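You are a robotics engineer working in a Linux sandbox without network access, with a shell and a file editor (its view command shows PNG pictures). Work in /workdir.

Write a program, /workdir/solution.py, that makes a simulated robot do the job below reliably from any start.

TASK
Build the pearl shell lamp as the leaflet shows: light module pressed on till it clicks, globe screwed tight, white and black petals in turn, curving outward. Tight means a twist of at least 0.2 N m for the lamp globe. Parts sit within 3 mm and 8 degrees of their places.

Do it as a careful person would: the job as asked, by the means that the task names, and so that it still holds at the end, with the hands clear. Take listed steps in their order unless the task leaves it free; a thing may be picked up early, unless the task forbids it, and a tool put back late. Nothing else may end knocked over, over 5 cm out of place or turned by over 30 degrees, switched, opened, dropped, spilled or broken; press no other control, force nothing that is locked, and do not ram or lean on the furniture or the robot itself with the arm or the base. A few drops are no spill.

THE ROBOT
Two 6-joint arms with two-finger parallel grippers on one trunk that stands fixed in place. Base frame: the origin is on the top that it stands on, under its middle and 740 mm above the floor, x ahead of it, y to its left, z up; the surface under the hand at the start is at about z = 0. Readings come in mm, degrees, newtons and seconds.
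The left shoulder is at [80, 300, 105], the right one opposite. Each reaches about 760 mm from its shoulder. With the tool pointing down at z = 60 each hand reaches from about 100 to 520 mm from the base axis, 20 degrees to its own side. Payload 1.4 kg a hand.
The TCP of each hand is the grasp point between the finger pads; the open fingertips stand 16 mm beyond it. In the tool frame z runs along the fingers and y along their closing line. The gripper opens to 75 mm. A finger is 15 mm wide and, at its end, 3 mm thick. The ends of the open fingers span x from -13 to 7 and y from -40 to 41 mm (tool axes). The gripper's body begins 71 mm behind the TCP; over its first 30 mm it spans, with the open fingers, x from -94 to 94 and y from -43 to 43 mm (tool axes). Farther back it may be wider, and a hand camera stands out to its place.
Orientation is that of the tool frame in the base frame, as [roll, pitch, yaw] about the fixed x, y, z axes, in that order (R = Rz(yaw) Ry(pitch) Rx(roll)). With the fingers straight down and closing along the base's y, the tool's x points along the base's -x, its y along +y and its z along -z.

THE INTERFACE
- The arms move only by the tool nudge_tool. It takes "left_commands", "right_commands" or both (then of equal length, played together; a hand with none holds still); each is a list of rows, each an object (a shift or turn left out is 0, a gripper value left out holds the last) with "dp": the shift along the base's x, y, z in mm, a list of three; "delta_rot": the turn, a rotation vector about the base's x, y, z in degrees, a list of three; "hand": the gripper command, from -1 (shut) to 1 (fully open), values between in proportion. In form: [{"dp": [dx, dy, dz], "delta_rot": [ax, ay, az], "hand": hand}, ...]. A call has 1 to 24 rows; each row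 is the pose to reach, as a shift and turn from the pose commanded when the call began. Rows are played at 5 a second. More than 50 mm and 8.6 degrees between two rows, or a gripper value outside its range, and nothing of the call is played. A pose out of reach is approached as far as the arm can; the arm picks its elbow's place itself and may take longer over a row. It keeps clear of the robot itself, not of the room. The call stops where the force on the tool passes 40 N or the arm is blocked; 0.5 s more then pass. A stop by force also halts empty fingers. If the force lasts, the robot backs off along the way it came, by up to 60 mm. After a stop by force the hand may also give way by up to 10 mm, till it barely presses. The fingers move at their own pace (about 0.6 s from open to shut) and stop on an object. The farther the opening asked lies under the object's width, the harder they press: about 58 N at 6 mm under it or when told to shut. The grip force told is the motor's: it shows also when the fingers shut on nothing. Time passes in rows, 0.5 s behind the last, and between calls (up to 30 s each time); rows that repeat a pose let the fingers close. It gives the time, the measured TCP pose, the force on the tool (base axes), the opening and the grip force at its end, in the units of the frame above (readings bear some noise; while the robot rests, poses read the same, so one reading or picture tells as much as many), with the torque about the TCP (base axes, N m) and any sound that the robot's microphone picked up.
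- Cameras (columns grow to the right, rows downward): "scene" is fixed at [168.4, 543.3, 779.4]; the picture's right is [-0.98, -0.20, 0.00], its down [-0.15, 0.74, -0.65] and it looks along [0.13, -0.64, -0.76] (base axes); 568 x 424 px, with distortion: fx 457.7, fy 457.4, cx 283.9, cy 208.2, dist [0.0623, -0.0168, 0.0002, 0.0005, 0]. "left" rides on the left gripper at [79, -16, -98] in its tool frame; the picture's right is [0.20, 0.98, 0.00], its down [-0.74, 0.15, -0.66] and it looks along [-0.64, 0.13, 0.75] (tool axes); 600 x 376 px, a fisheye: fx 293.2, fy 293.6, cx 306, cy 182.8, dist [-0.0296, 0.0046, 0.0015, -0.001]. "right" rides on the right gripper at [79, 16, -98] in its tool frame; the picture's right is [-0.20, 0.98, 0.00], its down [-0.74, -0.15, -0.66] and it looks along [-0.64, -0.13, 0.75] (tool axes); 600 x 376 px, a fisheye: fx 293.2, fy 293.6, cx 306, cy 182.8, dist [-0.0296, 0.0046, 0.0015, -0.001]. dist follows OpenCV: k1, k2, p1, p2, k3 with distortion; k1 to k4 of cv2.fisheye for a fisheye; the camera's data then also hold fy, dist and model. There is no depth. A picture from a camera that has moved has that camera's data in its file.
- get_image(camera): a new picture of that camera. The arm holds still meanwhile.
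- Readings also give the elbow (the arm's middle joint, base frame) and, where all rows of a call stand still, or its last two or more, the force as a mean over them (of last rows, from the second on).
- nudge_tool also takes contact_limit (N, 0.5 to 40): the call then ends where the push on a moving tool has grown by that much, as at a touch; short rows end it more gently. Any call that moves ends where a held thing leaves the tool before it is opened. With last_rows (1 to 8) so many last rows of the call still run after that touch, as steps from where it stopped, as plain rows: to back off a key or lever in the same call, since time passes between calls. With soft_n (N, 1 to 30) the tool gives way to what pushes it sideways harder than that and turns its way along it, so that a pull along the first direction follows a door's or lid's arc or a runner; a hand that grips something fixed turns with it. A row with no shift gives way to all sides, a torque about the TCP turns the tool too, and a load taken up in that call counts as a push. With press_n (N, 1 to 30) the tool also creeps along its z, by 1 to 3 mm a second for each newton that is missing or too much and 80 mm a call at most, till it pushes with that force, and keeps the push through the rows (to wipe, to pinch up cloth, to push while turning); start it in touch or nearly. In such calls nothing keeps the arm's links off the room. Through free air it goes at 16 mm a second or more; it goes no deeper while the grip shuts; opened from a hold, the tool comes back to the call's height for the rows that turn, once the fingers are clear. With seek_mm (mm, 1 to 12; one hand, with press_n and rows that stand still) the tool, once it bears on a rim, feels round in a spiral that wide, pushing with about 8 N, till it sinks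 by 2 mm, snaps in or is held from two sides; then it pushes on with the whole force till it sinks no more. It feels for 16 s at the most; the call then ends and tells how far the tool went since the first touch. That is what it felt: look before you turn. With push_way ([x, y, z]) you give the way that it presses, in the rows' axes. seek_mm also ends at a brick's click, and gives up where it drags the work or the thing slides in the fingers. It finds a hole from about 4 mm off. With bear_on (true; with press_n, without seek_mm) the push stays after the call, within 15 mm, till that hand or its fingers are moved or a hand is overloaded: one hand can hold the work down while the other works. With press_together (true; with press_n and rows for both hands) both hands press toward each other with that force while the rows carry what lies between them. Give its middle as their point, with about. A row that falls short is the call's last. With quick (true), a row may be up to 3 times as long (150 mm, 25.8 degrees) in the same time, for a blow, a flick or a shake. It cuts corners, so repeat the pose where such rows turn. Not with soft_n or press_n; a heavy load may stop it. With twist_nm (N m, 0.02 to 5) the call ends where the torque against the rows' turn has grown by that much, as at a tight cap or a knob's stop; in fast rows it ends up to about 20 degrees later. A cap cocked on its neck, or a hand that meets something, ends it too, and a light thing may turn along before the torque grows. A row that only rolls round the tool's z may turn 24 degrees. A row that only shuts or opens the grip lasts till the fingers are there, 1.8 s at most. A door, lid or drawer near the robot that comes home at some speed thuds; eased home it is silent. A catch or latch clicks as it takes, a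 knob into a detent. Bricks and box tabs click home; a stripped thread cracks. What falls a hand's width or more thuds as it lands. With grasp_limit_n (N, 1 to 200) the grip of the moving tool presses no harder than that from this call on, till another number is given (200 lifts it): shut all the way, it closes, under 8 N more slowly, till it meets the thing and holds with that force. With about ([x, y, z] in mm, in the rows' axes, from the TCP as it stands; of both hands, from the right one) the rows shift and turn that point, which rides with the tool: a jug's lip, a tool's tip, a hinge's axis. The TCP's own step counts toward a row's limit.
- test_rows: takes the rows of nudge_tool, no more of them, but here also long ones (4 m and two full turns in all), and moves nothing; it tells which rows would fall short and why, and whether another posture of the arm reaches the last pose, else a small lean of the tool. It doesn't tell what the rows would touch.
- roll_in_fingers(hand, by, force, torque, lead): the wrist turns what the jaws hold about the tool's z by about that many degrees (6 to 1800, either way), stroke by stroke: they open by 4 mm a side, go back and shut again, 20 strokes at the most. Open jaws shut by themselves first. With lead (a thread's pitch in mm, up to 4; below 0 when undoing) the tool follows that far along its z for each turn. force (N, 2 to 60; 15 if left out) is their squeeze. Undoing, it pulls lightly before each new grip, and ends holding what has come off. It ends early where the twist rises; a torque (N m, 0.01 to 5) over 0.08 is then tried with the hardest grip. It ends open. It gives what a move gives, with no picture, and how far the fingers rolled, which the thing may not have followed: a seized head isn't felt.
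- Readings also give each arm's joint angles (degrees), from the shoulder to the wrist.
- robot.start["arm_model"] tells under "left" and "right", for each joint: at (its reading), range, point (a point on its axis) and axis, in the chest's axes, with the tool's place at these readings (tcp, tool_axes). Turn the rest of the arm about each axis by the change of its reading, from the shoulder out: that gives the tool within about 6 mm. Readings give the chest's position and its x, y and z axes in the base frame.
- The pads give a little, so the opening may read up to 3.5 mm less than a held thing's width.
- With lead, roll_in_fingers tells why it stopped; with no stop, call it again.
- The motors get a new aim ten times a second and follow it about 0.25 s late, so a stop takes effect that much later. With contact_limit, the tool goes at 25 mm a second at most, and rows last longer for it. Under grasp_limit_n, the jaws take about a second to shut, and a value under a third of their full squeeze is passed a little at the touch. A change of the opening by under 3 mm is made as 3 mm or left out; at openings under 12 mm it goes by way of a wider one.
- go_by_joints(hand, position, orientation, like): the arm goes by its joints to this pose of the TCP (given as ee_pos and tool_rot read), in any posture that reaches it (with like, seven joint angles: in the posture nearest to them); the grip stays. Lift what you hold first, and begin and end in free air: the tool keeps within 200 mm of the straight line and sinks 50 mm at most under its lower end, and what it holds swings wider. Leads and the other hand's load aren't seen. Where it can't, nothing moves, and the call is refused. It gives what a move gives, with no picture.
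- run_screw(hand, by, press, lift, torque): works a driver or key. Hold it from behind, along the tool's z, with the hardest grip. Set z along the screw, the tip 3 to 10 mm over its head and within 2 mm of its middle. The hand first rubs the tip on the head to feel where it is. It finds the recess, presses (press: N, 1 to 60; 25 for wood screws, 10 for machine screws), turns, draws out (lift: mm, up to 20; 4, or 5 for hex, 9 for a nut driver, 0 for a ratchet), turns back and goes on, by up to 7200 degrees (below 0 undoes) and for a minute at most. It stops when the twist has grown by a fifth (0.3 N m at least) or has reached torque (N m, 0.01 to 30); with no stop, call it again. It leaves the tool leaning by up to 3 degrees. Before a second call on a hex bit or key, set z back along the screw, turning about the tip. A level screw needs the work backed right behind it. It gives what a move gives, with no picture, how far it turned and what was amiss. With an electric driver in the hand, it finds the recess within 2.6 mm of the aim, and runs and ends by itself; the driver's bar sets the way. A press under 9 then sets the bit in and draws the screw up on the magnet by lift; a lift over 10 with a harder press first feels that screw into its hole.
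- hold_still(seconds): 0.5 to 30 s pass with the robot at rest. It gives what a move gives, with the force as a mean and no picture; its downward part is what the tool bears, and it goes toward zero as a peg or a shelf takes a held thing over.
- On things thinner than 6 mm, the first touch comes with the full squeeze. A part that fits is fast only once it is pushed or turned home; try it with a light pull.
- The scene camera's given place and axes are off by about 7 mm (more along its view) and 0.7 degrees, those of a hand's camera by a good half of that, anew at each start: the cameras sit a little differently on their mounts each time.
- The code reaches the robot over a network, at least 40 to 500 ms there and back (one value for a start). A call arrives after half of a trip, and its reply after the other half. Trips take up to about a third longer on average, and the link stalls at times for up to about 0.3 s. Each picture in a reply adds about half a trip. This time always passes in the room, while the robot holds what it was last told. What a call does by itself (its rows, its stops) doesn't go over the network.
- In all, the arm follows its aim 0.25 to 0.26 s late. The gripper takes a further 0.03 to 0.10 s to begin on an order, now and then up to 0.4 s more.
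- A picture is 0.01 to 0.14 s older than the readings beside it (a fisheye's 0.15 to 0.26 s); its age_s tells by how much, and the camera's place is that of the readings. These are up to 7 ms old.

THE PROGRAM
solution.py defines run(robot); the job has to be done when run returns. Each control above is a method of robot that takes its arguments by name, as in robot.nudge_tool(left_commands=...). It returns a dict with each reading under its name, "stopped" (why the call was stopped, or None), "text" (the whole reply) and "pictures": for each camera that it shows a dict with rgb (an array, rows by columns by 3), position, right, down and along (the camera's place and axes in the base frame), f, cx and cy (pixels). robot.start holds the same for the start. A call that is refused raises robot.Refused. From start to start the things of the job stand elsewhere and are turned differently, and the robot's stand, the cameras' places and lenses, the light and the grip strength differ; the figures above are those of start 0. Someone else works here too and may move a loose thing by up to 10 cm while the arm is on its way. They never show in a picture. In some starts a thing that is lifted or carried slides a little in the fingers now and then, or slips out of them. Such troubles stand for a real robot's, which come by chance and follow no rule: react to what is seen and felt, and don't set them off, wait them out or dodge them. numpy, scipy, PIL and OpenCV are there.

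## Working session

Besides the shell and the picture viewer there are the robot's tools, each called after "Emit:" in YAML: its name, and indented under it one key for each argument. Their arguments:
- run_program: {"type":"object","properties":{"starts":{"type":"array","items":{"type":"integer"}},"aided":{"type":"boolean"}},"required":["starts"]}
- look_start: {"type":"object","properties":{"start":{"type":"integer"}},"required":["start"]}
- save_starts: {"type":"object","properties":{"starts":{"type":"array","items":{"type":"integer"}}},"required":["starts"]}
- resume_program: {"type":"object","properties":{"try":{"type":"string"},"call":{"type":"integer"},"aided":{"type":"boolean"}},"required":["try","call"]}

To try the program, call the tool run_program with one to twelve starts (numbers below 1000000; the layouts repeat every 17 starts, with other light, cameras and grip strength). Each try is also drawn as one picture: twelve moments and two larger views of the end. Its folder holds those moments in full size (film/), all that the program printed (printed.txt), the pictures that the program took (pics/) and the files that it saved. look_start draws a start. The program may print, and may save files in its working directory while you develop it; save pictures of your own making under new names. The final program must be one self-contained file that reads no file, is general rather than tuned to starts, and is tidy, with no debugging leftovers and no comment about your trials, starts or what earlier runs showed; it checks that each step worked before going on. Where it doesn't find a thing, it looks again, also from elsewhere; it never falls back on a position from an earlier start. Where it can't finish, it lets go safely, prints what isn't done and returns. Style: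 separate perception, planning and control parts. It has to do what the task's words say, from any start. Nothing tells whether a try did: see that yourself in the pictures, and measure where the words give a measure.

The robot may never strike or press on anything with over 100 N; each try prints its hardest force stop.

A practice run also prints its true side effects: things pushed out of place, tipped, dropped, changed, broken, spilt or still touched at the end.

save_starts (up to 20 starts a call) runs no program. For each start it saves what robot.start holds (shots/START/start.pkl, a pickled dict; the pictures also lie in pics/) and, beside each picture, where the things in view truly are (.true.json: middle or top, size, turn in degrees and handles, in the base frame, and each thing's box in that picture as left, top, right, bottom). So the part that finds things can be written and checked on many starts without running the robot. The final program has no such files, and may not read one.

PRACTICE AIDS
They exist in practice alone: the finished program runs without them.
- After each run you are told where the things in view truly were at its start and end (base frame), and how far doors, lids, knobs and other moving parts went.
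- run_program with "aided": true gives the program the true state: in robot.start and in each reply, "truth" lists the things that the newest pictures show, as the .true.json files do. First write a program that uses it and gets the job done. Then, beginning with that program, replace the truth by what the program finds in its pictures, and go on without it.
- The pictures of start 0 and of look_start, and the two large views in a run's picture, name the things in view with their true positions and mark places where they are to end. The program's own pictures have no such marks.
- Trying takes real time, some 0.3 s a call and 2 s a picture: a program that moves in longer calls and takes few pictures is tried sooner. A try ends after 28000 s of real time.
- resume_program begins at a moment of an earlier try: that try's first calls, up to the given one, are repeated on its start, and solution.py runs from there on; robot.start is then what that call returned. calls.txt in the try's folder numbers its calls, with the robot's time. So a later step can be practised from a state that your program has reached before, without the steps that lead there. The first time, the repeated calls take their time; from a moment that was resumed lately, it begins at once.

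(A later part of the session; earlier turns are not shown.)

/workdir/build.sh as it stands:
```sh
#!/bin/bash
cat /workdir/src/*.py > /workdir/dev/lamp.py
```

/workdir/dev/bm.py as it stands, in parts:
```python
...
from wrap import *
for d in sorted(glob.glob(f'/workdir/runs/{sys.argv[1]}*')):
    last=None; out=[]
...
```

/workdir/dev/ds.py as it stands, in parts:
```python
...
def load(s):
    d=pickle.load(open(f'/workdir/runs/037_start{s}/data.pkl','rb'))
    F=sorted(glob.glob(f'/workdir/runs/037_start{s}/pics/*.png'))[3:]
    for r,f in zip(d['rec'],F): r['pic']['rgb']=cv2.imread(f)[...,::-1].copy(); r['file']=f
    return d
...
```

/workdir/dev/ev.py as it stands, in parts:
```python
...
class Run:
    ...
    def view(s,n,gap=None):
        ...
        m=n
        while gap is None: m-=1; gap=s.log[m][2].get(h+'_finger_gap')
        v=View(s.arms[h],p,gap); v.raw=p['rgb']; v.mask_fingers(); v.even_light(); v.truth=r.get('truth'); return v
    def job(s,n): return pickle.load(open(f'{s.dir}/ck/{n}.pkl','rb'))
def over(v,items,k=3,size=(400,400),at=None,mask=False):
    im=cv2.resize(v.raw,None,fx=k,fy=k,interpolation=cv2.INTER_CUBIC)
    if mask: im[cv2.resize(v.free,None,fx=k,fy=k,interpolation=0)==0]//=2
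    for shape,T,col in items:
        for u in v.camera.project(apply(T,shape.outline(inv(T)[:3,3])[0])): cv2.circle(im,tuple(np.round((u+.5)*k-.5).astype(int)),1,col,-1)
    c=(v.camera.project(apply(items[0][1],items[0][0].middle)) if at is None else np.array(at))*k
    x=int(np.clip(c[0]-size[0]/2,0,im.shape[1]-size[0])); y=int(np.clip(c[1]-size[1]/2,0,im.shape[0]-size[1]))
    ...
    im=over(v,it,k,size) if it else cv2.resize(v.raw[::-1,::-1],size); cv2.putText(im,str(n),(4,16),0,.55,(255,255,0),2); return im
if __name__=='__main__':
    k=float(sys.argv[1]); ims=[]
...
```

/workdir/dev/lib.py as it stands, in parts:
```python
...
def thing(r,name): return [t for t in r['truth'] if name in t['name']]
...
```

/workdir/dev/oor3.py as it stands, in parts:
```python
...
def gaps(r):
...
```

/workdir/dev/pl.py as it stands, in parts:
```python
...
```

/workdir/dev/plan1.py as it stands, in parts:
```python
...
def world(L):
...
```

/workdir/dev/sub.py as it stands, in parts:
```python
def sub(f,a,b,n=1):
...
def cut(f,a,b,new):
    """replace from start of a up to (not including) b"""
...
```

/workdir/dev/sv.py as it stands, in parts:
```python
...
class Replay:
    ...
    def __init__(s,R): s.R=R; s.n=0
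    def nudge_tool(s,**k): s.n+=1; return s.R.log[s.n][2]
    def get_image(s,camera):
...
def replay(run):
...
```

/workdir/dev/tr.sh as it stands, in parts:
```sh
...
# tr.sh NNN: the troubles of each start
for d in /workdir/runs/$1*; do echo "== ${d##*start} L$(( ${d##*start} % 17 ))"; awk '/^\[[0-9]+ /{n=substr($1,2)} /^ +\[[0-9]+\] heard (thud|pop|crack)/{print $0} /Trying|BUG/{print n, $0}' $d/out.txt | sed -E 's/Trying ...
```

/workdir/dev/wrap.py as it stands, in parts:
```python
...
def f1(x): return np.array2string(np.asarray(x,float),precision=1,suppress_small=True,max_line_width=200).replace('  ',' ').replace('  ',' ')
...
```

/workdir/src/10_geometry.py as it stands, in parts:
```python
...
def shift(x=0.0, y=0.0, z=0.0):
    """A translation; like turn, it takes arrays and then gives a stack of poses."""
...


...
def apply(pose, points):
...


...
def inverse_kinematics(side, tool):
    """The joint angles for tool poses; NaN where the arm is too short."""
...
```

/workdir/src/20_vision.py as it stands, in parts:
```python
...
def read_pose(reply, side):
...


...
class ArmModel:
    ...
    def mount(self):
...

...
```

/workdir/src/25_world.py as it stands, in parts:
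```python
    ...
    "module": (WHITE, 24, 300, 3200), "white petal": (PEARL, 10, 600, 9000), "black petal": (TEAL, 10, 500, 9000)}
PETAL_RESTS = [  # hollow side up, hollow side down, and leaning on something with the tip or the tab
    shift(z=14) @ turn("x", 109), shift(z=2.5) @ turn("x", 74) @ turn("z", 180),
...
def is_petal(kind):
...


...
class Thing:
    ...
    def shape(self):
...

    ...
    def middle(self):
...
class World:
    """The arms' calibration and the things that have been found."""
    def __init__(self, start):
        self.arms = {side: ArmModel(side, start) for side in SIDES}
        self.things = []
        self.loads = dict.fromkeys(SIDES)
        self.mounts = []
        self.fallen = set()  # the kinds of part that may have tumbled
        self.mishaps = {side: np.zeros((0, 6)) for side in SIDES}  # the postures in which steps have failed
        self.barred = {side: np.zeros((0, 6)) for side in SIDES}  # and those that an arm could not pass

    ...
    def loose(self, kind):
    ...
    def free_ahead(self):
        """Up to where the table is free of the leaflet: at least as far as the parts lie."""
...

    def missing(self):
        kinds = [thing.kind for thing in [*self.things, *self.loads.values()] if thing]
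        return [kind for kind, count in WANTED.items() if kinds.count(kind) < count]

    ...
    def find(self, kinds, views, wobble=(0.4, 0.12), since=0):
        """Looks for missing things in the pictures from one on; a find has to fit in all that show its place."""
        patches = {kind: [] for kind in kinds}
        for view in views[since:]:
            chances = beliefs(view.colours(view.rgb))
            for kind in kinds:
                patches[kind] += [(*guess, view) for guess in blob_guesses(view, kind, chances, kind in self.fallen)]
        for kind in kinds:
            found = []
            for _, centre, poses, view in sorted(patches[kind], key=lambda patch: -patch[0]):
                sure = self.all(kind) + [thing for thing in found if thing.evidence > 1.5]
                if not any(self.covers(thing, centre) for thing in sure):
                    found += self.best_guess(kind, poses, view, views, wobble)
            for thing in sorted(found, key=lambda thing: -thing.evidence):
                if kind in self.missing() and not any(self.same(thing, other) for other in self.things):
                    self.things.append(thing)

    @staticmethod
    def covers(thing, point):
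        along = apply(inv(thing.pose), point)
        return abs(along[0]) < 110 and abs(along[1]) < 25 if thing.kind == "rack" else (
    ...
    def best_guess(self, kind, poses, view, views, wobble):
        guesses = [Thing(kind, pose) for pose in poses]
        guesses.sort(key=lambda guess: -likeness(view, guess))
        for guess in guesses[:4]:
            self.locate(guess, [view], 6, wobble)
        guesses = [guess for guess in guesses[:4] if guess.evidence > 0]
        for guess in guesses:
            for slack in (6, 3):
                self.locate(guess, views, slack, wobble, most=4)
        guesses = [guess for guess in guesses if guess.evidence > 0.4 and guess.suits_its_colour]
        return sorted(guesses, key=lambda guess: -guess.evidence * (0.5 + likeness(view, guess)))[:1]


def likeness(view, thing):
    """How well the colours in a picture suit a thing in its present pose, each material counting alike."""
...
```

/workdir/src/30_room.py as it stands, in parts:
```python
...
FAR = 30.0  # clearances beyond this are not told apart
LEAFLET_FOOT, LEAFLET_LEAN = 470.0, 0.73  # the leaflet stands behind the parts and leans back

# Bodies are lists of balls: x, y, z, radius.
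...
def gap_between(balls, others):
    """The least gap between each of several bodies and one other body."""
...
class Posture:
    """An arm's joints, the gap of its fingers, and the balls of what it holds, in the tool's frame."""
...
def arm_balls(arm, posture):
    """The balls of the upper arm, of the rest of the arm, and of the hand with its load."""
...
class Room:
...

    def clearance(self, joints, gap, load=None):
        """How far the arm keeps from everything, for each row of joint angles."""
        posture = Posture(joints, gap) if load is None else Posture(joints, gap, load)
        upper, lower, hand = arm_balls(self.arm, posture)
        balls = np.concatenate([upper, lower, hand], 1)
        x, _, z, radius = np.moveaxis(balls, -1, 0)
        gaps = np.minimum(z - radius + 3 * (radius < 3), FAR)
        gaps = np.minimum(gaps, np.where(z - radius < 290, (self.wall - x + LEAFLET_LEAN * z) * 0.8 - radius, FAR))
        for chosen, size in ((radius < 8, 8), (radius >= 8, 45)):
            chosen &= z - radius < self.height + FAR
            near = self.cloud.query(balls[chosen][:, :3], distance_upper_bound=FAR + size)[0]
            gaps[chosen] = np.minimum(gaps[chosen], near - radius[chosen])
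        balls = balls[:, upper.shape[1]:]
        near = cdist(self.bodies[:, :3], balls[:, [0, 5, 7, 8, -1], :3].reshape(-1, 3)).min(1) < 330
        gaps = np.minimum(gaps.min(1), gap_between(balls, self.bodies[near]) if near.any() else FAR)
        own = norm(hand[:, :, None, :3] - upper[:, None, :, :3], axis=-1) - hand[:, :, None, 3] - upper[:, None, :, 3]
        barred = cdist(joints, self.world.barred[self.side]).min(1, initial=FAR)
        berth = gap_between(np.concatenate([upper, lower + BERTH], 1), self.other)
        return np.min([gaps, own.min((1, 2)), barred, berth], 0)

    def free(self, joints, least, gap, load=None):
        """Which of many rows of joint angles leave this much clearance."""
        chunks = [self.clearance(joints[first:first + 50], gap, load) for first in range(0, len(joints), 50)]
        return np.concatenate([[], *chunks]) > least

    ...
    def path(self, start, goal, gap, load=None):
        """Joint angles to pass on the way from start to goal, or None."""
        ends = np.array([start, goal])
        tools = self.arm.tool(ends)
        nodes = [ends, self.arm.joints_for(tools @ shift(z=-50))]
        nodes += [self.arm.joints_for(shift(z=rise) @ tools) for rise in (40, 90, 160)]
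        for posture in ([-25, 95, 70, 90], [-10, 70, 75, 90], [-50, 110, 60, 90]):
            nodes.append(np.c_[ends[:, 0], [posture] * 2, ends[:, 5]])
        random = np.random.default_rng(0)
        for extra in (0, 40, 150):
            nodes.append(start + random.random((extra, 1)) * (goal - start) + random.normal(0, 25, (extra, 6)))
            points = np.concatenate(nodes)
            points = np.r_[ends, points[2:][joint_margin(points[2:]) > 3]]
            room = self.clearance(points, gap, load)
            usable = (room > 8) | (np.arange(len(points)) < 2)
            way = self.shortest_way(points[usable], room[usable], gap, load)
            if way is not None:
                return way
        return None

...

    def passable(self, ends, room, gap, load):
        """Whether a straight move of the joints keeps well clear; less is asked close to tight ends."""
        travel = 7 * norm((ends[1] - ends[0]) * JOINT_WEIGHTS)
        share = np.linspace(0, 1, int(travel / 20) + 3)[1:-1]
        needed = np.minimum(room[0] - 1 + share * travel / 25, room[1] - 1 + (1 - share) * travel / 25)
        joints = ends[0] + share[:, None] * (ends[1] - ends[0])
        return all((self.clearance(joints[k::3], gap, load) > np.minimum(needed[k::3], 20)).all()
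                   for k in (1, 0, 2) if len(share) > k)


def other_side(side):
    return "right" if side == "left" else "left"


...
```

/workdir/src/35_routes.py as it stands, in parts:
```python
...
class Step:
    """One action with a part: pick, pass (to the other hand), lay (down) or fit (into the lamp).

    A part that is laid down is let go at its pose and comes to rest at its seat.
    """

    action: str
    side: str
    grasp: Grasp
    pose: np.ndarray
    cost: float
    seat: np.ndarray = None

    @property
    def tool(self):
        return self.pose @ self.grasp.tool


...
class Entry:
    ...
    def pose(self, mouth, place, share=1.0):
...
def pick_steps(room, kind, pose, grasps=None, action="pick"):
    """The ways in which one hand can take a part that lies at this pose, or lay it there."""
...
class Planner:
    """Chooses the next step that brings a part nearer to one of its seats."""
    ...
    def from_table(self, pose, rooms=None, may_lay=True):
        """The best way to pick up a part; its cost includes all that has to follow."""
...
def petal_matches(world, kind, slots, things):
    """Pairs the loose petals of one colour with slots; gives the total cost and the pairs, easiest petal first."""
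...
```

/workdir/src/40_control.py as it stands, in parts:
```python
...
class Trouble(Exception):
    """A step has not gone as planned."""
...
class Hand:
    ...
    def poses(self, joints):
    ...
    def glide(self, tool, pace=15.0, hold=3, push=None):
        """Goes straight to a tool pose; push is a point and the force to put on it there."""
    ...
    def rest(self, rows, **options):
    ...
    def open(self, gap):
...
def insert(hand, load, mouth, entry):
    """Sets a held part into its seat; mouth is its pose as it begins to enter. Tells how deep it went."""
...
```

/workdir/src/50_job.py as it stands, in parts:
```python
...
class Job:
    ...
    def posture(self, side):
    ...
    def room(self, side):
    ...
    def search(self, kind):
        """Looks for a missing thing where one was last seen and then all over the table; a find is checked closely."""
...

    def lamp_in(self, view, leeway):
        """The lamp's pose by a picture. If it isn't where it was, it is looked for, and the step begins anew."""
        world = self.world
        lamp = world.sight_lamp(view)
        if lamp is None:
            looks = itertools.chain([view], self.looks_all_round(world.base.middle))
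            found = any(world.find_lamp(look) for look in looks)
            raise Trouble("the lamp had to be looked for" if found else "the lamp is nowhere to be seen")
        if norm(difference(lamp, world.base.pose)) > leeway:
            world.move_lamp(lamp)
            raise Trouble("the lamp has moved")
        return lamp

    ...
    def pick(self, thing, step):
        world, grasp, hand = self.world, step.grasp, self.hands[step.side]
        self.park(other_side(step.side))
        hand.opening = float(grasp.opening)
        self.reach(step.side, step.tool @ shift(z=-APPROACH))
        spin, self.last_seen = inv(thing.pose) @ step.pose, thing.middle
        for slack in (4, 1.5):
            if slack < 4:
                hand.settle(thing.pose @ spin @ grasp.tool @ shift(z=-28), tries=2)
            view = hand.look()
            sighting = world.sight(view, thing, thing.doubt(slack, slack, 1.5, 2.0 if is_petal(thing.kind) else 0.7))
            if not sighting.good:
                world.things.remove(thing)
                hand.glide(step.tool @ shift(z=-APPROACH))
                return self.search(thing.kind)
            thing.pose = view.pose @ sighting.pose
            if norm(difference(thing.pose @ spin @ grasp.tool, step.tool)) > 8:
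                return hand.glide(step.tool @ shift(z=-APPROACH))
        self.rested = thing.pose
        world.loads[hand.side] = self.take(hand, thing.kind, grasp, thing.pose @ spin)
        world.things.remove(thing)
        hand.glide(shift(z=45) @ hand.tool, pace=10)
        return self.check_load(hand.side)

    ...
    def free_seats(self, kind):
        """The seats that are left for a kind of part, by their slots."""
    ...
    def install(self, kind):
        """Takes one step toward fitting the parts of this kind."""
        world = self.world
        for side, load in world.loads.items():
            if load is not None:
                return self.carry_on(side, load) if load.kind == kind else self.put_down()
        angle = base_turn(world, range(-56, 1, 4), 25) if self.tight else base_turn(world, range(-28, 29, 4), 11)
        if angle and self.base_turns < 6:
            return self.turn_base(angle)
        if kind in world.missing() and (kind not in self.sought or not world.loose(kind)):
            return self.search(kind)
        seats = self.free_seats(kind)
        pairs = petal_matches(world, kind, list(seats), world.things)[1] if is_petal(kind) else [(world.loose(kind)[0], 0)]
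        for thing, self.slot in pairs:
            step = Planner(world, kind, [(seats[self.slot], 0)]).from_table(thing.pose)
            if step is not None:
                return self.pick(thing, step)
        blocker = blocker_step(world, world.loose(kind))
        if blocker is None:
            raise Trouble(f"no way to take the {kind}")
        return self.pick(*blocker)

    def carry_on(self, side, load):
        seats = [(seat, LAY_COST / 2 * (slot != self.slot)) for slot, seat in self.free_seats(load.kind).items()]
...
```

```bash
cd /workdir && python3 - <<'E'
import sys; sys.path.insert(0,'/workdir/dev')
from ev import *
R=Run('056_start224')
for n in range(622,638):
    a,k,r=R.log[n]; s='left' if 'left_commands' in k else 'right'; b=[t for t in r.get('truth') or [] if t['name']=='lamp base']
    if a=='get_image': print(n,'pic',k['camera'],b and b[0]['centre']); continue
    print(n,s,len(k[s+'_commands']),r['time_s'],r[s+'_ee_pos'],r[s+'_ft_force'],r[s+'_finger_gap'],r['stopped'],r.get('heard'),b and b[0]['centre'])
E
awk '/^\[[0-9]+ /{n=substr($1,2)+0} n>=600 && n<660' runs/056_start224/out.txt | grep -vE " go " | sed -E 's/ sd \[[^]]*\]//' | cut -c1-190 | head -24
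```

```text
622 left 19 1342.6 [219.2, 457.0, 280.2] [1.7, 0.5, 2.5] 23.8 None None [376.0, -18.0, 31.0]
623 right 17 1347.1 [546.7, -191.9, 78.9] [-6.7, -2.4, -1.7] 34.1 None None [376.0, -18.0, 31.0]
624 right 4 1348.8 [545.5, -193.7, 76.7] [3.7, -0.2, 1.3] 34.1 None None [376.0, -18.0, 31.0]
625 pic right [376.0, -18.0, 31.0]
626 right 6 1351.9 [570.0, -191.3, 43.6] [-7.9, -1.1, -1.2] 34.1 None None [376.0, -18.0, 31.0]
627 pic right [376.0, -18.0, 31.0]
628 right 9 1355.4 [584.3, -192.2, 18.1] [-9.5, -1.6, 1.0] 34.1 None None [376.0, -18.0, 31.0]
629 right 5 1358.6 [587.8, -191.0, 19.1] [0.4, 0.9, 1.0] 15.6 None None [376.0, -18.0, 31.0]
630 right 2 1359.9 [587.7, -191.0, 19.0] [0.2, 0.3, 1.1] 15.6 None None [376.0, -18.0, 31.0]
631 right 8 1362.5 [585.1, -189.4, 59.1] [0.5, -0.4, -4.4] 15.6 None None [376.0, -18.0, 31.0]
632 pic right [376.0, -18.0, 31.0]
633 right 12 1366.8 [329.4, 103.4, 140.2] [7.9, 0.0, -2.4] 15.4 None None [250.0, 113.0, 31.0]
634 right 5 1368.8 [327.3, 103.2, 141.4] [11.0, 5.7, -1.5] 15.4 None None [250.0, 113.0, 31.0]
635 pic right [250.0, 113.0, 31.0]
636 left 14 1373.5 [257.6, 238.5, 292.6] [0.1, -0.1, 0.8] 35.8 None None [250.0, 113.0, 31.0]
637 left 13 1377.4 [98.0, 99.9, 315.8] [-2.0, 0.3, 3.1] 35.8 None None [250.0, 113.0, 31.0]
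[603 1308s]   raise -0.2 of -1.3
[617 1329s]   planted 11.8
[621 1336s]   lamp True slots 0 seen 0.47 m 0.77 truth [376.0, -18.0, 31.0] tilt 0 err [ 0.5 0.1 -1.3] dtilt 0.2
[621 1336s]   fitted black petal [-1.5 -0.6 0.6 -3.4 0.8 -0.1] seen 0.84 m 0.85 truth [451.0, -13.0, 74.0] tilt 4 err [-2.3 1.1 1. ] dtilt -4.0
[621 1336s] PICK black petal right cost 9.3 w 15.0 open 34.0 gc 0.2 at [ 545.7 -193.5 10.3] down 34.6
[627 1352s]   take truth [547.0, -194.0, 10.0] tilt 108 err [ 0.7 0.8 -4.6] dtilt -0.3
[630 1360s]   gap 15.6 slip [-2.6 -0. -0.4 -0. -0.1 -0. ]
[632 1362s]   load own True 1 seen 0.72 q 1.00 step [ 0.2 0. 1.9 -0.2 -0.7 0.1] truth [546.0, -193.0, 49.0] tilt 108 err [ 0.2 3. -2.7] dtilt -0.2
[632 1362s] PASS cost 7.3 [316.1 102.7 130.1]
[635 1369s]   load own False 8 seen 0.71 q 0.49 step [ 0. -0. -0. 0. -0. 0.] truth [325.0, 137.0, 101.0] tilt 144 err [-21.5 -10. 53.1] dtilt -70.7
[642 1387s]   take truth [315.0, 140.0, 103.0] tilt 148 err [-11. -13. 50.7] dtilt -74.7
Trying again: the left hand has missed the black petal.
[648 1399s] PASS cost 9.0 [316.1 102.7 130.1]
[654 1413s]   load own False 8 seen 0.61 q 0.42 step [ 0. -0. -0. 0. -0. 0.] truth [312.0, 139.0, 101.0] tilt 150 err [-21.3 -9.4 57.4] dtilt -79.9
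```

```bash
cd /workdir/dev && export OMP_NUM_THREADS=1 OPENBLAS_NUM_THREADS=1; python3 - <<'E'
from ev import *
R=Run('056_start224'); j=R.job(632); W=j.world; room=j.room('right'); p=j.posture('right'); q1=inverse_kinematics(-1,read_pose(R.log[634][2],'right'))
print('wall',room.wall,room.clearance(np.linspace(p.joints,q1,12),p.gap,p.load))
R=Run('056_start225'); j=R.job(388); W=j.world; kind='white petal'; seats=j.free_seats(kind); print(j.whites,list(seats),W.open_slots,[(t.kind,f1(t.middle)) for t in W.things if t.seat is None])
print(petal_matches(W,kind,list(seats),W.things))
for slot,seat in seats.items():
    P=Planner(W,kind,[(seat,0)]); print(slot,f1(seat[:3,3]),{s:[round(x.cost,1) for x in f[:3]] for s,f in P.fits.items()})
    for t in W.loose(kind):
        print(f1(t.pose[2]),{s:[(round(x.cost,1),x.grasp.width) for x in pick_steps(P.rooms[s],kind,t.pose)[:3]] for s in SIDES}); s=P.from_table(t.pose); print(s and s.cost)
E
sed -n '317,341p;397,410p' ../src/35_routes.py
```

```text
wall 480.3073788777765 [-71.06 -53.51 -34.18 -13.39  -2.52  -1.78  -2.81  -1.98  -1.79   5.    30.    30.  ]
[1, 3, 5] [3] [0, 2, 3, 4] [('base', '[219.4 38.3 30.5]'), ('rack', '[359.5 170.4 9. ]'), ('rack', '[ 360.2 -369.7 8.9]'), ('white petal', '[241.5 232.3 14. ]'), ('black petal', '[ 495.6 -411.6 11. ]'), ('black petal', '[ 410.2 -317.1 17.2]'), ('black petal', '[ 169. -313.1 11.4]')]
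(np.float64(42.18156276881564), [(Thing(kind='white petal', pose=array([[  0.35,   0.43,  -0.83, 276.27],
       [  0.35,   0.76,   0.54, 195.05],
       [  0.87,  -0.48,   0.12,  14.93],
       [  0.  ,   0.  ,   0.  ,   1.  ]]), sightings=[Sighting(arm=<lamp.ArmModel object at 0x7fc35b0079b0>, joints=array([ 29.15, -30.75, 110.47,  80.76,  84.77,  45.61]), pose=array([[ -0.08,   0.61,   0.79,  45.44],
       [  0.95,   0.29,  -0.13, -80.13],
       [ -0.31,   0.74,  -0.6 , 324.82],
       [  0.  ,   0.  ,   0.  ,   1.  ]]), weights=array([[ 0.05, -0.06,  0.03, -0.07, -0.05,  0.04],
       [ 0.16, -0.21,  0.08,  0.18,  0.08, -0.18],
       [-0.05, -0.14,  0.09,  0.19,  0.3 ,  0.48],
       [ 0.91,  0.57, -0.16,  0.21, -0.06,  0.25],
       [-0.04,  0.4 ,  1.08, -0.01, -0.01, -0.07],
       [-0.52, -0.32,  0.14,  1.74, -2.33,  0.61]]), offset=array([ 0.88, -1.01, -0.61, -0.06,  0.01,  0.03]), seen=np.float64(1.0), match=np.float64(0.9590878981388239), marks=0, tone=np.float32(0.24289083)), Sighting(arm=<lamp.ArmModel object at 0x7fc35b0079b0>, joints=array([ -0.36, -44.77, 115.71,  79.89,  81.46,  16.3 ]), pose=array([[  -0.14,    0.71,    0.69,  -18.95],
       [   0.99,    0.06,    0.14, -176.4 ],
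       [   0.06,    0.7 ,   -0.71,  277.57],
       [   0.  ,    0.  ,    0.  ,    1.  ]]), weights=array([[-0.03,  0.03, -0.05, -0.04, -0.02,  0.04],
       [ 0.14, -0.16,  0.09, -0.15, -0.09,  0.16],
       [ 0.12, -0.01, -0.09, -0.19, -0.24, -0.38],
       [-0.69, -0.61,  0.  , -0.29,  0.2 , -0.18],
       [-0.38,  0.56,  0.89, -0.36, -0.2 , -0.06],
       [-0.75, -0.5 ,  0.13,  1.34, -1.91,  0.3 ]]), offset=array([ 0.78, -0.32,  0.03,  0.05,  0.  , -0.03]), seen=np.float64(0.7684210526315789), match=np.float64(0.7385033466841814), marks=0, tone=np.float32(0.24590039)), Sighting(arm=<lamp.ArmModel object at 0x7fc35b0079b0>, joints=array([ 32.44, -13.89,  83.96,  80.56,  84.28,  92.98]), pose=array([[ -0.61,   0.25,   0.75, 152.89],
       [  0.77,   0.43,   0.47, -34.11],
       [ -0.21,   0.86,  -0.46, 398.39],
       [  0.  ,   0.  ,   0.  ,   1.  ]]), weights=array([[ 0.02, -0.04,  0.01, -0.01, -0.01,  0.  ],
       [ 0.04, -0.  , -0.01,  0.05, -0.06, -0.33],
       [ 0.  ,  0.22,  0.02, -0.44, -0.32, -0.01],
       [ 0.69,  0.27, -0.37,  0.21, -0.12,  0.15],
       [-0.31, -0.26, -0.84, -0.14, -0.05, -0.01],
       [-0.46, -0.25,  0.16,  0.97, -1.5 ,  0.39]]), offset=array([-1.38, -1.25, -0.51,  0.22, -0.03,  0.03]), seen=np.float64(1.0), match=np.float64(0.9760311583194493), marks=0, tone=np.float32(0.3333826)), Sighting(arm=<lamp.ArmModel object at 0x7fc35b0079b0>, joints=array([ 49.53, -37.92, 101.81,  74.03,  72.13,  70.25]), pose=array([[ -0.51,   0.65,   0.56, 217.56],
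       [  0.76,   0.65,  -0.07,  46.56],
       [ -0.41,   0.39,  -0.82, 398.71],
       [  0.  ,   0.  ,   0.  ,   1.  ]]), weights=array([[ 0.02, -0.03,  0.01, -0.07, -0.04,  0.04],
       [-0.08,  0.11, -0.06, -0.05, -0.03,  0.04],
       [ 0.05,  0.04, -0.05, -0.09, -0.17, -0.33],
       [-0.65, -0.36,  0.19, -0.19,  0.11, -0.17],
       [ 0.02,  0.4 ,  0.79, -0.05, -0.05, -0.02],
       [-0.49, -0.28,  0.13,  1.1 , -1.56,  0.39]]), offset=array([0.83, 0.7 , 0.51, 0.05, 0.01, 0.03]), seen=np.float64(1.0), match=np.float64(0.9431510072137346), marks=0, tone=np.float32(0.24827242)), Sighting(arm=<lamp.ArmModel object at 0x7fc35b0079b0>, joints=array([ 45.75, -44.1 , 114.98,  79.57,  89.97,   1.34]), pose=array([[   0.44,    0.9 ,   -0.  ,   89.3 ],
       [   0.88,   -0.43,   -0.22, -145.09],
       [  -0.2 ,    0.09,   -0.97,  288.49],
       [   0.  ,    0.  ,    0.  ,    1.  ]]), weights=array([[ 0.03, -0.04,  0.06,  0.02,  0.01, -0.03],
       [ 0.06, -0.05,  0.04, -0.09, -0.06,  0.12],
       [-0.1 ,  0.02,  0.13,  0.26,  0.29,  0.37],
       [-0.57, -0.62, -0.03, -0.31,  0.24, -0.07],
       [-0.51,  0.52,  0.71, -0.3 , -0.18, -0.07],
       [-0.82, -0.57, -0.01,  1.27, -1.66,  0.23]]), offset=array([ 0.07,  1.21,  0.05,  0.01,  0.22, -0.04]), seen=np.float64(0.7263157894736842), match=np.float64(0.7768931071642923), marks=0, tone=np.float32(0.20906258)), Sighting(arm=<lamp.ArmModel object at 0x7fc345bd0270>, joints=array([ 50.52, -38.03, 101.87,  73.73,  73.05,  70.83]), pose=array([[   0.94,    0.34,    0.02,   43.01],
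       [   0.19,   -0.48,   -0.86, -219.84],
       [  -0.28,    0.81,   -0.52,  524.34],
       [   0.  ,    0.  ,    0.  ,    1.  ]]), weights=array([[ 0.01, -0.02,  0.  , -0.01, -0.  ,  0.  ],
       [-0.01,  0.  ,  0.  , -0.01,  0.03,  0.1 ],
       [-0.01, -0.09, -0.03,  0.29,  0.13,  0.  ],
       [ 0.47,  0.09, -0.23,  0.11, -0.2 ,  0.12],
       [-0.24, -0.11, -0.62, -0.12,  0.02, -0.04],
       [-0.46, -0.15,  0.08,  0.36, -0.92,  0.26]]), offset=array([-1.78, -1.52, -0.08,  0.01,  0.03,  0.03]), seen=np.float64(1.0), match=np.float64(0.7006569656701419), marks=0, tone=np.float32(0.40910816)), Sighting(arm=<lamp.ArmModel object at 0x7fc345bd0270>, joints=array([ 45.78, -44.09, 114.98,  79.54,  90.08,   0.86]), pose=array([[   0.29,    0.34,    0.89,  231.42],
       [   0.94,   -0.28,   -0.19, -109.84],
       [   0.18,    0.9 ,   -0.4 ,  520.91],
       [   0.  ,    0.  ,    0.  ,    1.  ]]), weights=array([[-0.  , -0.02, -0.  , -0.  ,  0.  , -0.  ],
       [ 0.01, -0.  ,  0.01, -0.  , -0.03, -0.12],
       [-0.  , -0.04, -0.09,  0.27, -0.02, -0.01],
       [ 0.34, -0.02, -0.13, -0.05, -0.19,  0.05],
       [ 0.18, -0.08,  0.56,  0.18, -0.09,  0.08],
       [-0.51,  0.03,  0.02, -0.05, -0.85,  0.16]]), offset=array([-0.66, -0.67,  0.39, -0.02,  0.04,  0.08]), seen=np.float64(1.0), match=np.float64(0.5131658539848858), marks=0, tone=np.float32(0.12425041))], seat=None), 3)])
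3 [273. 11.5 26. ] {'left': [], 'right': [np.float64(2.2), np.float64(3.1), np.float64(4.7)]}
[ 0.9 -0.5 0.1 14.9] {'left': [], 'right': []}
None
def petal_matches(world, kind, slots, things):
    """Pairs the loose petals of one colour with slots; gives the total cost and the pairs, easiest petal first."""
    petals, rooms = world.loose(kind), [Room(world, side, things) for side in SIDES]
    picks = np.array([[least_cost(pick_steps(room, kind, petal.pose)) for room in rooms] for petal in petals])
    fits = np.array([[least_cost(fit_steps(room, kind, slot_pose(world.base.pose, slot))) for room in rooms]
                     for slot in slots])
    costs = (picks[:, None, :, None] + fits[None, :, None, :] + LAY_COST * np.eye(2)).min((2, 3))
    pairs = sorted(zip(*linear_sum_assignment(costs)), key=lambda pair: picks[pair[0]].min())
    return sum(costs[pair] for pair in pairs), [(petals[petal], slots[slot]) for petal, slot in pairs]


def least_cost(steps):
    return min((step.cost for step in steps), default=40.0)


def white_slots(world):
    """The three alternate slots for the white petals that leave the easiest job."""
    def cost(first):
        whites = [Thing("white petal", slot_pose(world.base.pose, slot)) for slot in range(first, 6, 2)]
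        return (petal_matches(world, "white petal", range(first, 6, 2), world.things)[0]
                + petal_matches(world, "black petal", range(1 - first, 6, 2), world.things + whites)[0])

    return list(range(min((0, 1), key=cost), 6, 2))


def blocker_step(world, things):
    """The step that picks up a loose part which keeps the hands from one of these things, or None."""
    for thing, other in itertools.product(things, world.things):
        movable = other.seat is None and other.kind not in ("base", "rack") and other is not thing
        if movable and norm(other.middle - thing.middle) < 130:
            rest = [item for item in world.things if item is not other]
            if any(pick_steps(Room(world, side, rest), thing.kind, thing.pose) for side in SIDES):
                steps = [step for side in SIDES
                         for step in pick_steps(Room(world, side, world.things), other.kind, other.pose)]
                if steps:
                    return other, min(steps, key=lambda step: step.cost)
    return None
```

```bash
cd /workdir/dev && export OMP_NUM_THREADS=1 OPENBLAS_NUM_THREADS=1; awk '/^\[[0-9]+ /{n=substr($1,2)+0} n>=376' ../runs/056_start225/out.txt | grep -v " go " | cut -c1-170 | head -7; python3 - <<'E'
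from ev import *
R=Run('056_start225')
for ck in (42,388):
    W=R.job(ck).world; t=min(W.things,key=lambda t:norm(t.middle-[246,231,10])); print(ck,f1(t.middle),t.pose[2,:3],t.pose[:3,2])
for s in t.sightings: P=s.arm.tool(s.joints)@s.arm.mount@s.pose; print(P[2,:3],P[:3,2],f1(P[:3,3]),'%.2f'%s.match)
for e in R.ev:
    if e['k']=='thing' and e['kind']=='white petal' and e['n']>376: P=R.view(e['n']).pose@e['after']; print(e['n'],P[2,:3],P[:3,2],'%.2f %.2f'%(e['seen'],e['match']))
E
```

```text
[384 727s]   planted 13.9
[388 733s]   lamp True slots 1 seen 0.41 m 0.75 truth [219.0, 35.0, 31.0] tilt 0 err [-2.9 -2.9 0.1] dtilt 1.0
[388 733s]   fitted white petal [-0.4 0.2 1.5 -1.6 1.8 0.2] seen 0.84 m 0.64 truth [215.0, 110.0, 74.0] tilt 4 err [-0.1 1.7 1. ] dtilt -4.0
Trying again: no way to take the white petal.
Trying again: no way to take the white petal.
Trying again: no way to take the white petal.
Trying again: no way to take the white petal.
42 [241.5 232.3 14. ] [ 0.87 -0.48  0.12] [-0.83  0.54  0.12]
388 [241.5 232.3 14. ] [ 0.87 -0.48  0.12] [-0.83  0.54  0.12]
[ 0.89 -0.46  0.03] [-0.83  0.56  0.03] [277.4 195.4 18.2] 0.96
[ 0.87 -0.46  0.16] [-0.82  0.56  0.16] [274.9 193.8 11.5] 0.74
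[ 0.76 -0.61  0.21] [-0.84  0.5   0.21] [280.6 198.2 11.7] 0.98
[ 0.89 -0.45  0.07] [-0.83  0.55  0.07] [275.5 193.5 16. ] 0.94
[ 0.84 -0.52  0.11] [-0.79  0.6   0.11] [271. 196.7 14.9] 0.78
[ 0.89 -0.44  0.11] [-0.84  0.53  0.11] [277.2 196. 14.7] 0.70
[ 0.85 -0.5   0.14] [-0.85  0.52  0.14] [277.1 195.8 13.7] 0.51
388 [-0.05 -0.03  1.  ] [0.05 0.03 1.  ] 0.84 0.64
```

```bash
cd /workdir/dev && export OMP_NUM_THREADS=1 OPENBLAS_NUM_THREADS=1; cat > bg.py <<'E'
from sv import *
run,x,y=sys.argv[1],float(sys.argv[2]),float(sys.argv[3]); L=World.locate; B=World.best_guess; G=[]
def loc(w,t,views,*a,**k):
    L(w,t,views,*a,**k)
    if not any(t is g for g in G): G.append(t)
def bg(w,kind,poses,view,views,wobble):
    G.clear(); r=B(w,kind,poses,view,views,wobble)
    if is_petal(kind) and norm(apply(poses[0],[0,10,50])[:2]-[x,y])<40:
        for g in G: print(view.n,kind[:5],'rest',g.rest[2,:3],'->',g.pose[2,:3],f1(cen(kind,g.pose)),'ev %.2f lk %.2f'%(g.evidence,likeness(view,g)),'*' if r and r[0] is g else '')
    return r
World.locate=loc; World.best_guess=bg
R,j,V=replay(run); t=min(j.world.things,key=lambda t:norm(t.middle[:2]-[x,y])); print(t.pose[2,:3],f1(cen(t.kind,t.pose)),t.evidence)
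E
python3 bg.py 056_start225 246 231 | head -14; python3 sv.py 056 | sed 's/weakest.*cpu [0-9]*//'
```

```text
16 white rest [ 0.    0.87 -0.48] -> [-0.02  0.95 -0.32] [243.7 231.4 11.4] ev 3.55 lk 1.26 
16 white rest [ 0.   -0.88  0.47] -> [ 0.88 -0.46  0.07] [244.5 232.8 15.5] ev 3.23 lk 1.53 *
16 white rest [ 0.   -0.96  0.28] -> [ 0.88 -0.47  0.05] [244.9 233.1 15.9] ev 3.17 lk 1.51 
16 white rest [ 0.    0.95 -0.33] -> [-0.02  0.95 -0.32] [243.6 231.4 11.4] ev 3.54 lk 1.27 
[ 0.87 -0.48  0.12] [241.4 232. 14.2] 3.9529514235442065
056_start222 L1 racks 2  
056_start224 L3 racks 2  
056_start225 L4 racks 2  
056_start226 L5 racks 2  
056_start227 L6 racks 2  BAD black petal [ 357. -268.8 9.6] ev 3.8 near black shell petal 9
056_start230 L9 racks 2  
056_start232 L11 racks 2  
056_start233 L12 racks 2  
056_start234 L13 racks 2  
056_start236 L15 racks 2  
```

```bash
cd /workdir && python3 - <<'E'
import sys; sys.path.insert(0,'dev')
from sub import *
cut(30,'    def clearance(self, joints, gap, load=None):','    def free(self,','''    def gaps(self, joints, gap, load=None):
        """For each row of joint angles, how far the arm keeps from the table, the leaflet, the things and the robot."""
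        posture = Posture(joints, gap) if load is None else Posture(joints, gap, load)
        upper, lower, hand = arm_balls(self.arm, posture)
        balls = np.concatenate([upper, lower, hand], 1)
        x, _, z, radius = np.moveaxis(balls, -1, 0)
        table = z - radius + 3 * (radius < 3)
        leaflet = np.where(z - radius < 290, (self.wall - x + LEAFLET_LEAN * z) * 0.8 - radius, FAR)
        things = np.full(z.shape, FAR)
        for chosen, size in ((radius < 8, 8), (radius >= 8, 45)):
            chosen &= z - radius < self.height + FAR
            things[chosen] = self.cloud.query(balls[chosen][:, :3], distance_upper_bound=FAR + size)[0] - radius[chosen]
        balls = balls[:, upper.shape[1]:]
        near = cdist(self.bodies[:, :3], balls[:, [0, 5, 7, 8, -1], :3].reshape(-1, 3)).min(1) < 330
        bodies = gap_between(balls, self.bodies[near]) if near.any() else np.full(len(joints), FAR)
        own = norm(hand[:, :, None, :3] - upper[:, None, :, :3], axis=-1) - hand[:, :, None, 3] - upper[:, None, :, 3]
        barred = cdist(joints, self.world.barred[self.side]).min(1, initial=FAR)
        berth = gap_between(np.concatenate([upper, lower + BERTH], 1), self.other)
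        return np.minimum(np.c_[table.min(1), leaflet.min(1), things.min(1), bodies, own.min((1, 2)), barred, berth], FAR)

    def clearance(self, joints, gap, load=None):
        return self.gaps(joints, gap, load).min(1)

''')
sub(30,'''            room = self.clearance(points, gap, load)
            usable = (room > 8) | (np.arange(len(points)) < 2)
''','''            gaps = self.gaps(points, gap, load)
            room = np.maximum(gaps.min(1, keepdims=True), np.minimum(gaps, 4))
            usable = (gaps.min(1) > 8) | (np.arange(len(points)) < 2)
''')
cut(30,'    def passable(self,','def other_side','''    def passable(self, ends, room, gap, load):
        """Whether a straight move of the joints keeps well clear; less is asked close to tight ends."""
        travel = 7 * norm((ends[1] - ends[0]) * JOINT_WEIGHTS)
        share = np.linspace(0, 1, int(travel / 20) + 3)[1:-1, None]
        needed = np.minimum(room[0] - 1 + share * travel / 25, room[1] - 1 + (1 - share) * travel / 25)
        joints = ends[0] + share * (ends[1] - ends[0])
        return all((self.gaps(joints[k::3], gap, load) > np.minimum(needed[k::3], 20)).all()
                   for k in (1, 0, 2) if len(share) > k)


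''')
cut(25,'    @property\n    def free_ahead(self):','    def missing(self):','''    def note_free_table(self):
        """The table is free of the leaflet at least as far ahead as the parts have lain."""
        self.free_ahead = max([self.free_ahead] + [apply(t.pose, t.shape.points)[:, 0].max() + 15 for t in self.things])

''')
sub(25,'''        self.fallen = set()''','''        self.free_ahead = LEAFLET_FOOT
        self.fallen = set()''')
sub(25,'''                    self.things.append(thing)

    @staticmethod
    def covers''','''                    self.things.append(thing)
        self.note_free_table()

    @staticmethod
    def covers''')
sub(25,'''        return sorted(guesses, key=lambda guess: -guess.evidence * (0.5 + likeness(view, guess)))[:1]
''','''
        def merit(guess):
            on_edge = guess.pose[2, 0] ** 2 * is_petal(kind)
            return guess.evidence * (0.5 + likeness(view, guess)) * (1 - 0.5 * on_edge)

        return sorted(guesses, key=merit)[-1:]
''')
sub(30,'LEAFLET_FOOT, LEAFLET_LEAN = 470.0, 0.73  # the leaflet stands behind the parts and leans back\n','')
sub(25,'''PETAL_RESTS = [''','''LEAFLET_FOOT, LEAFLET_LEAN = 470.0, 0.73  # the leaflet stands behind the parts and leans back
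PETAL_RESTS = [''')
sub(50,'''        if blocker is None:
            raise Trouble(f"no way to take the {kind}")
        return self.pick(*blocker)
''','''        if blocker is None:
            self.look_again(world.loose(kind)[0])
            raise Trouble(f"no way to take the {kind}")
        return self.pick(*blocker)
''')
sub(50,'''            if not sighting.good:
                world.things.remove(thing)
                hand.glide(step.tool @ shift(z=-APPROACH))
                return self.search(thing.kind)
''','''            if not sighting.good:
                hand.glide(step.tool @ shift(z=-APPROACH))
                return self.look_again(thing)
''')
sub(50,'''        spin, self.last_seen = inv(thing.pose) @ step.pose, thing.middle
''','''        spin = inv(thing.pose) @ step.pose
''')
sub(50,'''    def lamp_in(self, view, leeway):''','''    def look_again(self, thing):
        self.world.things.remove(thing)
        self.last_seen = thing.middle
        self.search(thing.kind)

    def lamp_in(self, view, leeway):''')
E
cat dev/sub.py; ./build.sh; grep -n "free_ahead" src/*.py | cut -c1-100
```

```text
def sub(f,a,b,n=1):
    import glob
    f=glob.glob(f'/workdir/src/{f}*')[0] if isinstance(f,int) else f
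    s=open(f).read(); assert s.count(a)>=1,(f,a); assert n!=1 or s.count(a)==1,(f,a,s.count(a)); open(f,'w').write(s.replace(a,b))
def cut(f,a,b,new):
    """replace from start of a up to (not including) b"""
    import glob
    f=glob.glob(f'/workdir/src/{f}*')[0] if isinstance(f,int) else f
    s=open(f).read(); assert s.count(a)==1,(f,a,s.count(a)); i=s.index(a); j=s.index(b,i+1) if b else len(s); open(f,'w').write(s[:i]+new+s[j:])
src/25_world.py:238:        self.free_ahead = LEAFLET_FOOT
src/25_world.py:296:        self.free_ahead = max([self.free_ahead] + [apply(t.pose, t.shape.points)
src/30_room.py:84:        self.wall = world.free_ahead
```

```bash
cd /workdir && python3 - <<'E'
import sys; sys.path.insert(0,'dev')
from sub import *
cut(25,'    def note_free_table(self):','    def missing(self):','''    def note_free_table(self):
        """The table is free of the leaflet at least as far ahead as a part has lain nearby."""
        for thing in self.things:
            if thing.evidence > 1:
                ahead = apply(thing.pose, thing.shape.points)[:, 0].max() + 25
                self.free_ahead = np.maximum(self.free_ahead, ahead - abs(ACROSS - thing.middle[1]) / 5)

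''')
sub(25,'self.free_ahead = LEAFLET_FOOT','self.free_ahead = np.full(len(ACROSS), LEAFLET_FOOT)')
sub(25,'''PETAL_RESTS = [''','''ACROSS = np.arange(-700, 701, 25)  # the places along y at which the free depth of the table is kept
PETAL_RESTS = [''')
sub(30,"        self.wall = world.free_ahead\n","")
sub(30,"x, _, z, radius = np.moveaxis(balls, -1, 0)\n        table","x, y, z, radius = np.moveaxis(balls, -1, 0)\n        table")
sub(30,"        leaflet = np.where(z - radius < 290, (self.wall - x + LEAFLET_LEAN * z) * 0.8 - radius, FAR)\n","""        ahead = np.interp(y, ACROSS, self.world.free_ahead) - x
        leaflet = np.where(z - radius < 290, (ahead + LEAFLET_LEAN * z) * 0.8 - radius, FAR)
""")
sub('dev/ev.py',"    def job(s,n): return pickle.load(open(f'{s.dir}/ck/{n}.pkl','rb'))","""    def job(s,n):
        j=pickle.load(open(f'{s.dir}/ck/{n}.pkl','rb')); W=j.world
        if 'free_ahead' not in W.__dict__:
            W.free_ahead=np.full(len(ACROSS),470.); T=W.things
            if n and os.path.exists(f'{s.dir}/ck/42.pkl'): W.things=pickle.load(open(f'{s.dir}/ck/42.pkl','rb')).world.things
            W.note_free_table(); W.things=T
        return j""")
E
./build.sh; cd dev; cat > pth.py <<'E'
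"""pth.py NNN: replans every logged travel (start and end joints) with the present planner"""
from ev import *
def one(run):
    R=Run(run); cks=sorted(int(f[:-4]) for f in os.listdir(R.dir+'/ck'))[1:]; bad=[]; tot=0
    for ck,nxt in zip(cks,cks[1:]):
        j=R.job(ck); moves={}
        for n in range(ck+1,nxt):
            a,k,r=R.log[n]
            if a!='nudge_tool': break
            s='left' if 'left_commands' in k else 'right'
            if not r['stopped'] and 'out of reach' not in r['text']: moves[s]=moves.pop(s,None); moves[s]=inverse_kinematics(SIDES[s],read_pose(r,s))
        for s,q in moves.items():
            if q is None: continue
            p=j.posture(s); room=j.room(s); tot+=1
            if room.path(p.joints,q,p.gap,p.load) is None: bad.append(f"{ck}{s[0]} {f1(room.gaps(np.array([p.joints,q]),p.gap,p.load))}".replace('\n',''))
            j.hands[s].joints=q
    return f'{run} {tot} '+'; '.join(bad)
if __name__=='__main__':
    from multiprocessing import Pool
    with Pool(2) as P:
        for l in P.imap(one,[os.path.basename(d) for d in sorted(glob.glob(f'/workdir/runs/{sys.argv[1]}*'))]): print(l[:420])
E
export OMP_NUM_THREADS=1 OPENBLAS_NUM_THREADS=1; time python3 pth.py 056; python3 bg.py 056_start225 246 231 | tail -1
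```

```text
056_start222 45 
056_start224 64 
056_start225 20 
056_start226 59 889l [[ 30. 30. 3.9 30. 30. 30. 30. ] [ 30. 30. 30. -35.9 30. 30. -83.9]]
056_start227 45 
056_start230 46 
056_start232 41 
056_start233 46 
056_start234 44 
056_start236 49 
[-0.03  0.95 -0.32] [242.9 231.5 11.9] 5.753774729690244
real	0m21.340s
user	0m38.128s
sys	0m2.053s
```

```bash
cd /workdir && python3 dev/pl.py 056 fail | grep "=>" | grep -v "^224" | cut -c1-250; for a in "226 884 894" "234 422 433"; do set -- $a; python3 - $1 $2 $3 <<'E'
import sys; sys.path.insert(0,'/workdir/dev')
from ev import *
R=Run('056_start'+sys.argv[1])
for n in range(int(sys.argv[2]),int(sys.argv[3])):
    a,k,r=R.log[n]; s='left' if 'left_commands' in k else 'right'; b=[t for t in r.get('truth') or [] if t['name']=='lamp base']
    if a=='nudge_tool': print(n,s[0],len(k[s+'_commands']),r[s+'_ee_pos'],r[s+'_ft_force'],r[s+'_finger_gap'],b and b[0]['centre'][:2],'OOR' if 'out of reach' in r['text'] else '')
E
done
```

```text
222 344 l dn37 -125/25/331 121/26/229 | -4.7,10.8,2.8F12 -4.8,1.4,2.5F10 -5.4,-0.1,1.3F4 -6.0,1.2,0.8F8 -6.0,0.4,0.8F4 -0.6,0.5,-0.2F2 -1.2,0.4,-1.0F5 -1.2,0.4,-1.1F4 -1.0,0.5,-1.1F2 -1.4,-0.1,-1.3F9 => 1.3
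222 344 l dn37 -125/25/331 121/26/229 | -5.6,10.7,3.1F11 -4.8,0.6,0.1F11 -4.5,0.4,-0.2F7 -1.0,0.4,-1.0F3 -1.0,0.5,-1.5F3 -0.8,0.5,-1.6F9 -1.0,0.6,-1.9F7 -0.9,0.7,-2.1F8 -0.9,0.3,-2.6F11 => 2.6
226 578 l dn25 80/42/236 49/29/197 | -1.6,10.0,1.1F9 -2.3,1.8,2.5F9 -2.0,0.7,2.3F9 -3.0,2.3,3.3F8 -2.9,1.3,2.8F9 -7.4,-0.2,2.1F7 => 0.0
226 578 l dn25 80/42/236 49/29/197 | -2.7,12.6,2.8F12 -4.3,-0.7,1.6F0 -3.8,1.6,2.5F10 -4.3,0.5,2.0F12 -2.0,3.8,2.0F9 -5.0,-0.9,0.6F8 -5.2,-0.7,0.4F8 -3.9,-1.9,-0.4F7 -3.7,-2.0,-0.6F9 -3.1,-2.5,-0.9F6 -3.0,-2.5,-0.9F10 -2.8,-3.3,-0.3F18 => 0.3
226 924 l dn37 -129/35/347 131/38/286 | -5.5,9.7,2.1F6 -6.2,1.7,2.5F9 -3.8,-0.1,0.8F8 -0.2,0.8,-2.8F6 2.1,3.4,-2.1F-3 5.1,5.6,0.3F-5 1.7,4.0,-1.2F5 => 1.2
227 267 r dn29 -74/34/244 -44/28/264 | -3.2,12.2,1.1F9 -3.7,2.5,1.7F9 -3.9,1.7,0.8F8 -3.6,0.5,-1.1F5 -2.8,0.3,-1.3F10 -1.6,0.6,-1.4F7 -1.0,0.8,-1.9F9 -0.2,1.0,-2.1F7 0.0,0.4,-0.9F18 => 0.9
230 548 l dn38 -37/24/206 4/27/182 | 5.0,9.0,3.5F13 5.3,1.4,0.4F3 5.1,2.4,0.3F4 1.0,3.2,-0.3F-4 -0.2,3.6,0.5F2 -0.3,3.6,0.4F-1 0.4,3.3,-1.4F4 -0.7,3.4,-5.7F3 -0.6,1.7,-6.8F8 -0.9,1.3,-7.4F11 -0.8,0.9,-8.1F12 -1.1,0.8,-8.7F13 => 8.7
233 412 r dn38 125/24/311 -129/31/278 | 4.5,9.6,2.5F9 4.4,1.3,1.7F10 3.7,0.5,1.2F3 6.0,1.7,0.8F9 6.6,1.2,0.9F2 6.5,0.8,0.8F10 6.2,0.8,0.8F3 3.0,1.9,1.1F8 0.6,2.6,1.4F7 -0.5,2.9,1.2F10 0.4,1.9,0.4F8 => -0.4
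233 412 r dn38 125/24/311 -129/31/278 | 6.1,10.2,1.1F12 6.0,-0.1,2.4F11 4.7,1.0,2.2F13 5.7,-0.3,2.5F10 4.4,0.3,2.1F10 8.9,-0.8,2.0F12 => 0.0
233 678 l dn25 77/46/229 48/32/212 | -4.0,9.2,0.6F11 -5.2,-0.2,1.2F10 -3.9,1.7,1.7F10 -5.2,-1.3,0.4F8 -4.7,-1.6,0.0F8 -3.7,-2.4,-0.9F8 -2.8,-3.0,-1.5F10 -2.7,-3.3,-1.6F13 -2.6,-3.5,-1.6F16 => 1.6
233 678 l dn25 77/46/229 48/32/212 | -4.0,11.5,1.3F12 -4.7,0.9,1.6F15 -4.4,0.7,1.5F8 -6.1,1.2,1.9F11 -3.7,-1.3,-0.3F8 -3.9,-1.3,-0.1F9 -1.1,-1.8,-1.3F9 -0.5,-2.4,-1.9F11 -0.6,-2.3,-1.9F12 -0.1,-2.4,-2.1F14 -0.0,-2.1,-2.0F13 0.5,-3.2,-1.5F17 => 1.5
234 518 l dn25 75/48/274 52/28/206 | -3.1,10.7,1.3F6 -2.3,1.6,2.3F10 -3.6,-0.2,1.7F10 -4.9,2.4,2.6F13 -4.4,0.2,1.9F8 -6.1,3.6,2.5F10 => 0.0
234 627 l dn38 -127/29/329 127/43/290 | -4.2,10.0,2.8F13 -5.1,1.6,3.8F11 -4.2,-0.4,1.5F8 -6.4,1.6,2.8F10 -4.6,-0.5,1.6F7 -7.4,2.9,3.0F12 => 0.0
234 755 r dn24 128/41/361 | -3.2,9.9,1.9F9 -2.7,2.4,2.3F7 -2.2,1.0,1.3F10 -3.4,1.3,1.1F11 -4.3,0.9,1.8F12 -5.6,3.1,2.1F11 => 0.0
884 r 13 [322.1, 36.8, 203.8] [2.4, 1.7, 1.4] 0.0 [395.0, 28.0] 
885 r 2 [320.5, 33.9, 158.5] [4.4, 4.7, 2.5] 0.0 [395.0, 28.0] 
886 r 3 [322.5, 37.1, 160.2] [3.4, 4.1, 3.2] 0.0 [395.0, 28.0] 
888 l 5 [467.6, 28.4, 144.2] [-1.7, 1.0, -5.6] 3.6 [395.0, 28.0] 
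889 l 2 [467.6, 28.4, 144.3] [-2.0, 0.5, -5.9] 3.6 [395.0, 28.0] 
890 r 18 [220.3, -457.0, 280.2] [-0.9, -0.2, -0.2] 0.0 [395.0, 28.0] 
891 l 8 [311.6, 150.9, 337.8] [1.3, -1.0, 3.1] 3.6 [395.0, 28.0] 
892 l 11 [346.7, -75.8, 172.8] [0.4, 0.4, 2.8] 3.6 [403.0, 26.0] 
893 l 4 [345.7, -79.9, 180.9] [-1.0, 2.8, 0.1] 3.6 [403.0, 26.0] 
422 r 11 [286.1, 125.6, 124.4] [-2.1, -9.9, -4.2] 3.6 [305.0, 54.0] 
424 r 2 [289.3, 125.8, 124.4] [-4.1, -8.8, -3.2] 3.6 [305.0, 54.0] 
425 r 5 [289.1, 125.1, 122.7] [-0.1, 8.9, 5.1] 3.6 [305.0, 54.0] 
427 r 13 [275.3, 126.4, 119.9] [1.0, 8.4, 5.7] 3.7 [305.0, 54.0] OOR
428 r 9 [275.5, 126.3, 120.4] [0.1, 3.0, -1.2] 3.7 [305.0, 54.0] OOR
429 r 2 [275.5, 126.3, 120.4] [0.0, 2.5, -0.8] 3.7 [305.0, 54.0] 
430 l 14 [217.7, 456.2, 278.9] [0.6, 0.7, 2.8] 0.0 [305.0, 54.0] 
431 r 13 [486.7, -130.1, 420.7] [3.5, 4.2, 3.5] 3.6 [309.0, 55.0] 
432 r 17 [217.9, -458.9, 282.7] [1.9, -0.2, 2.6] 3.6 [309.0, 55.0] 
```

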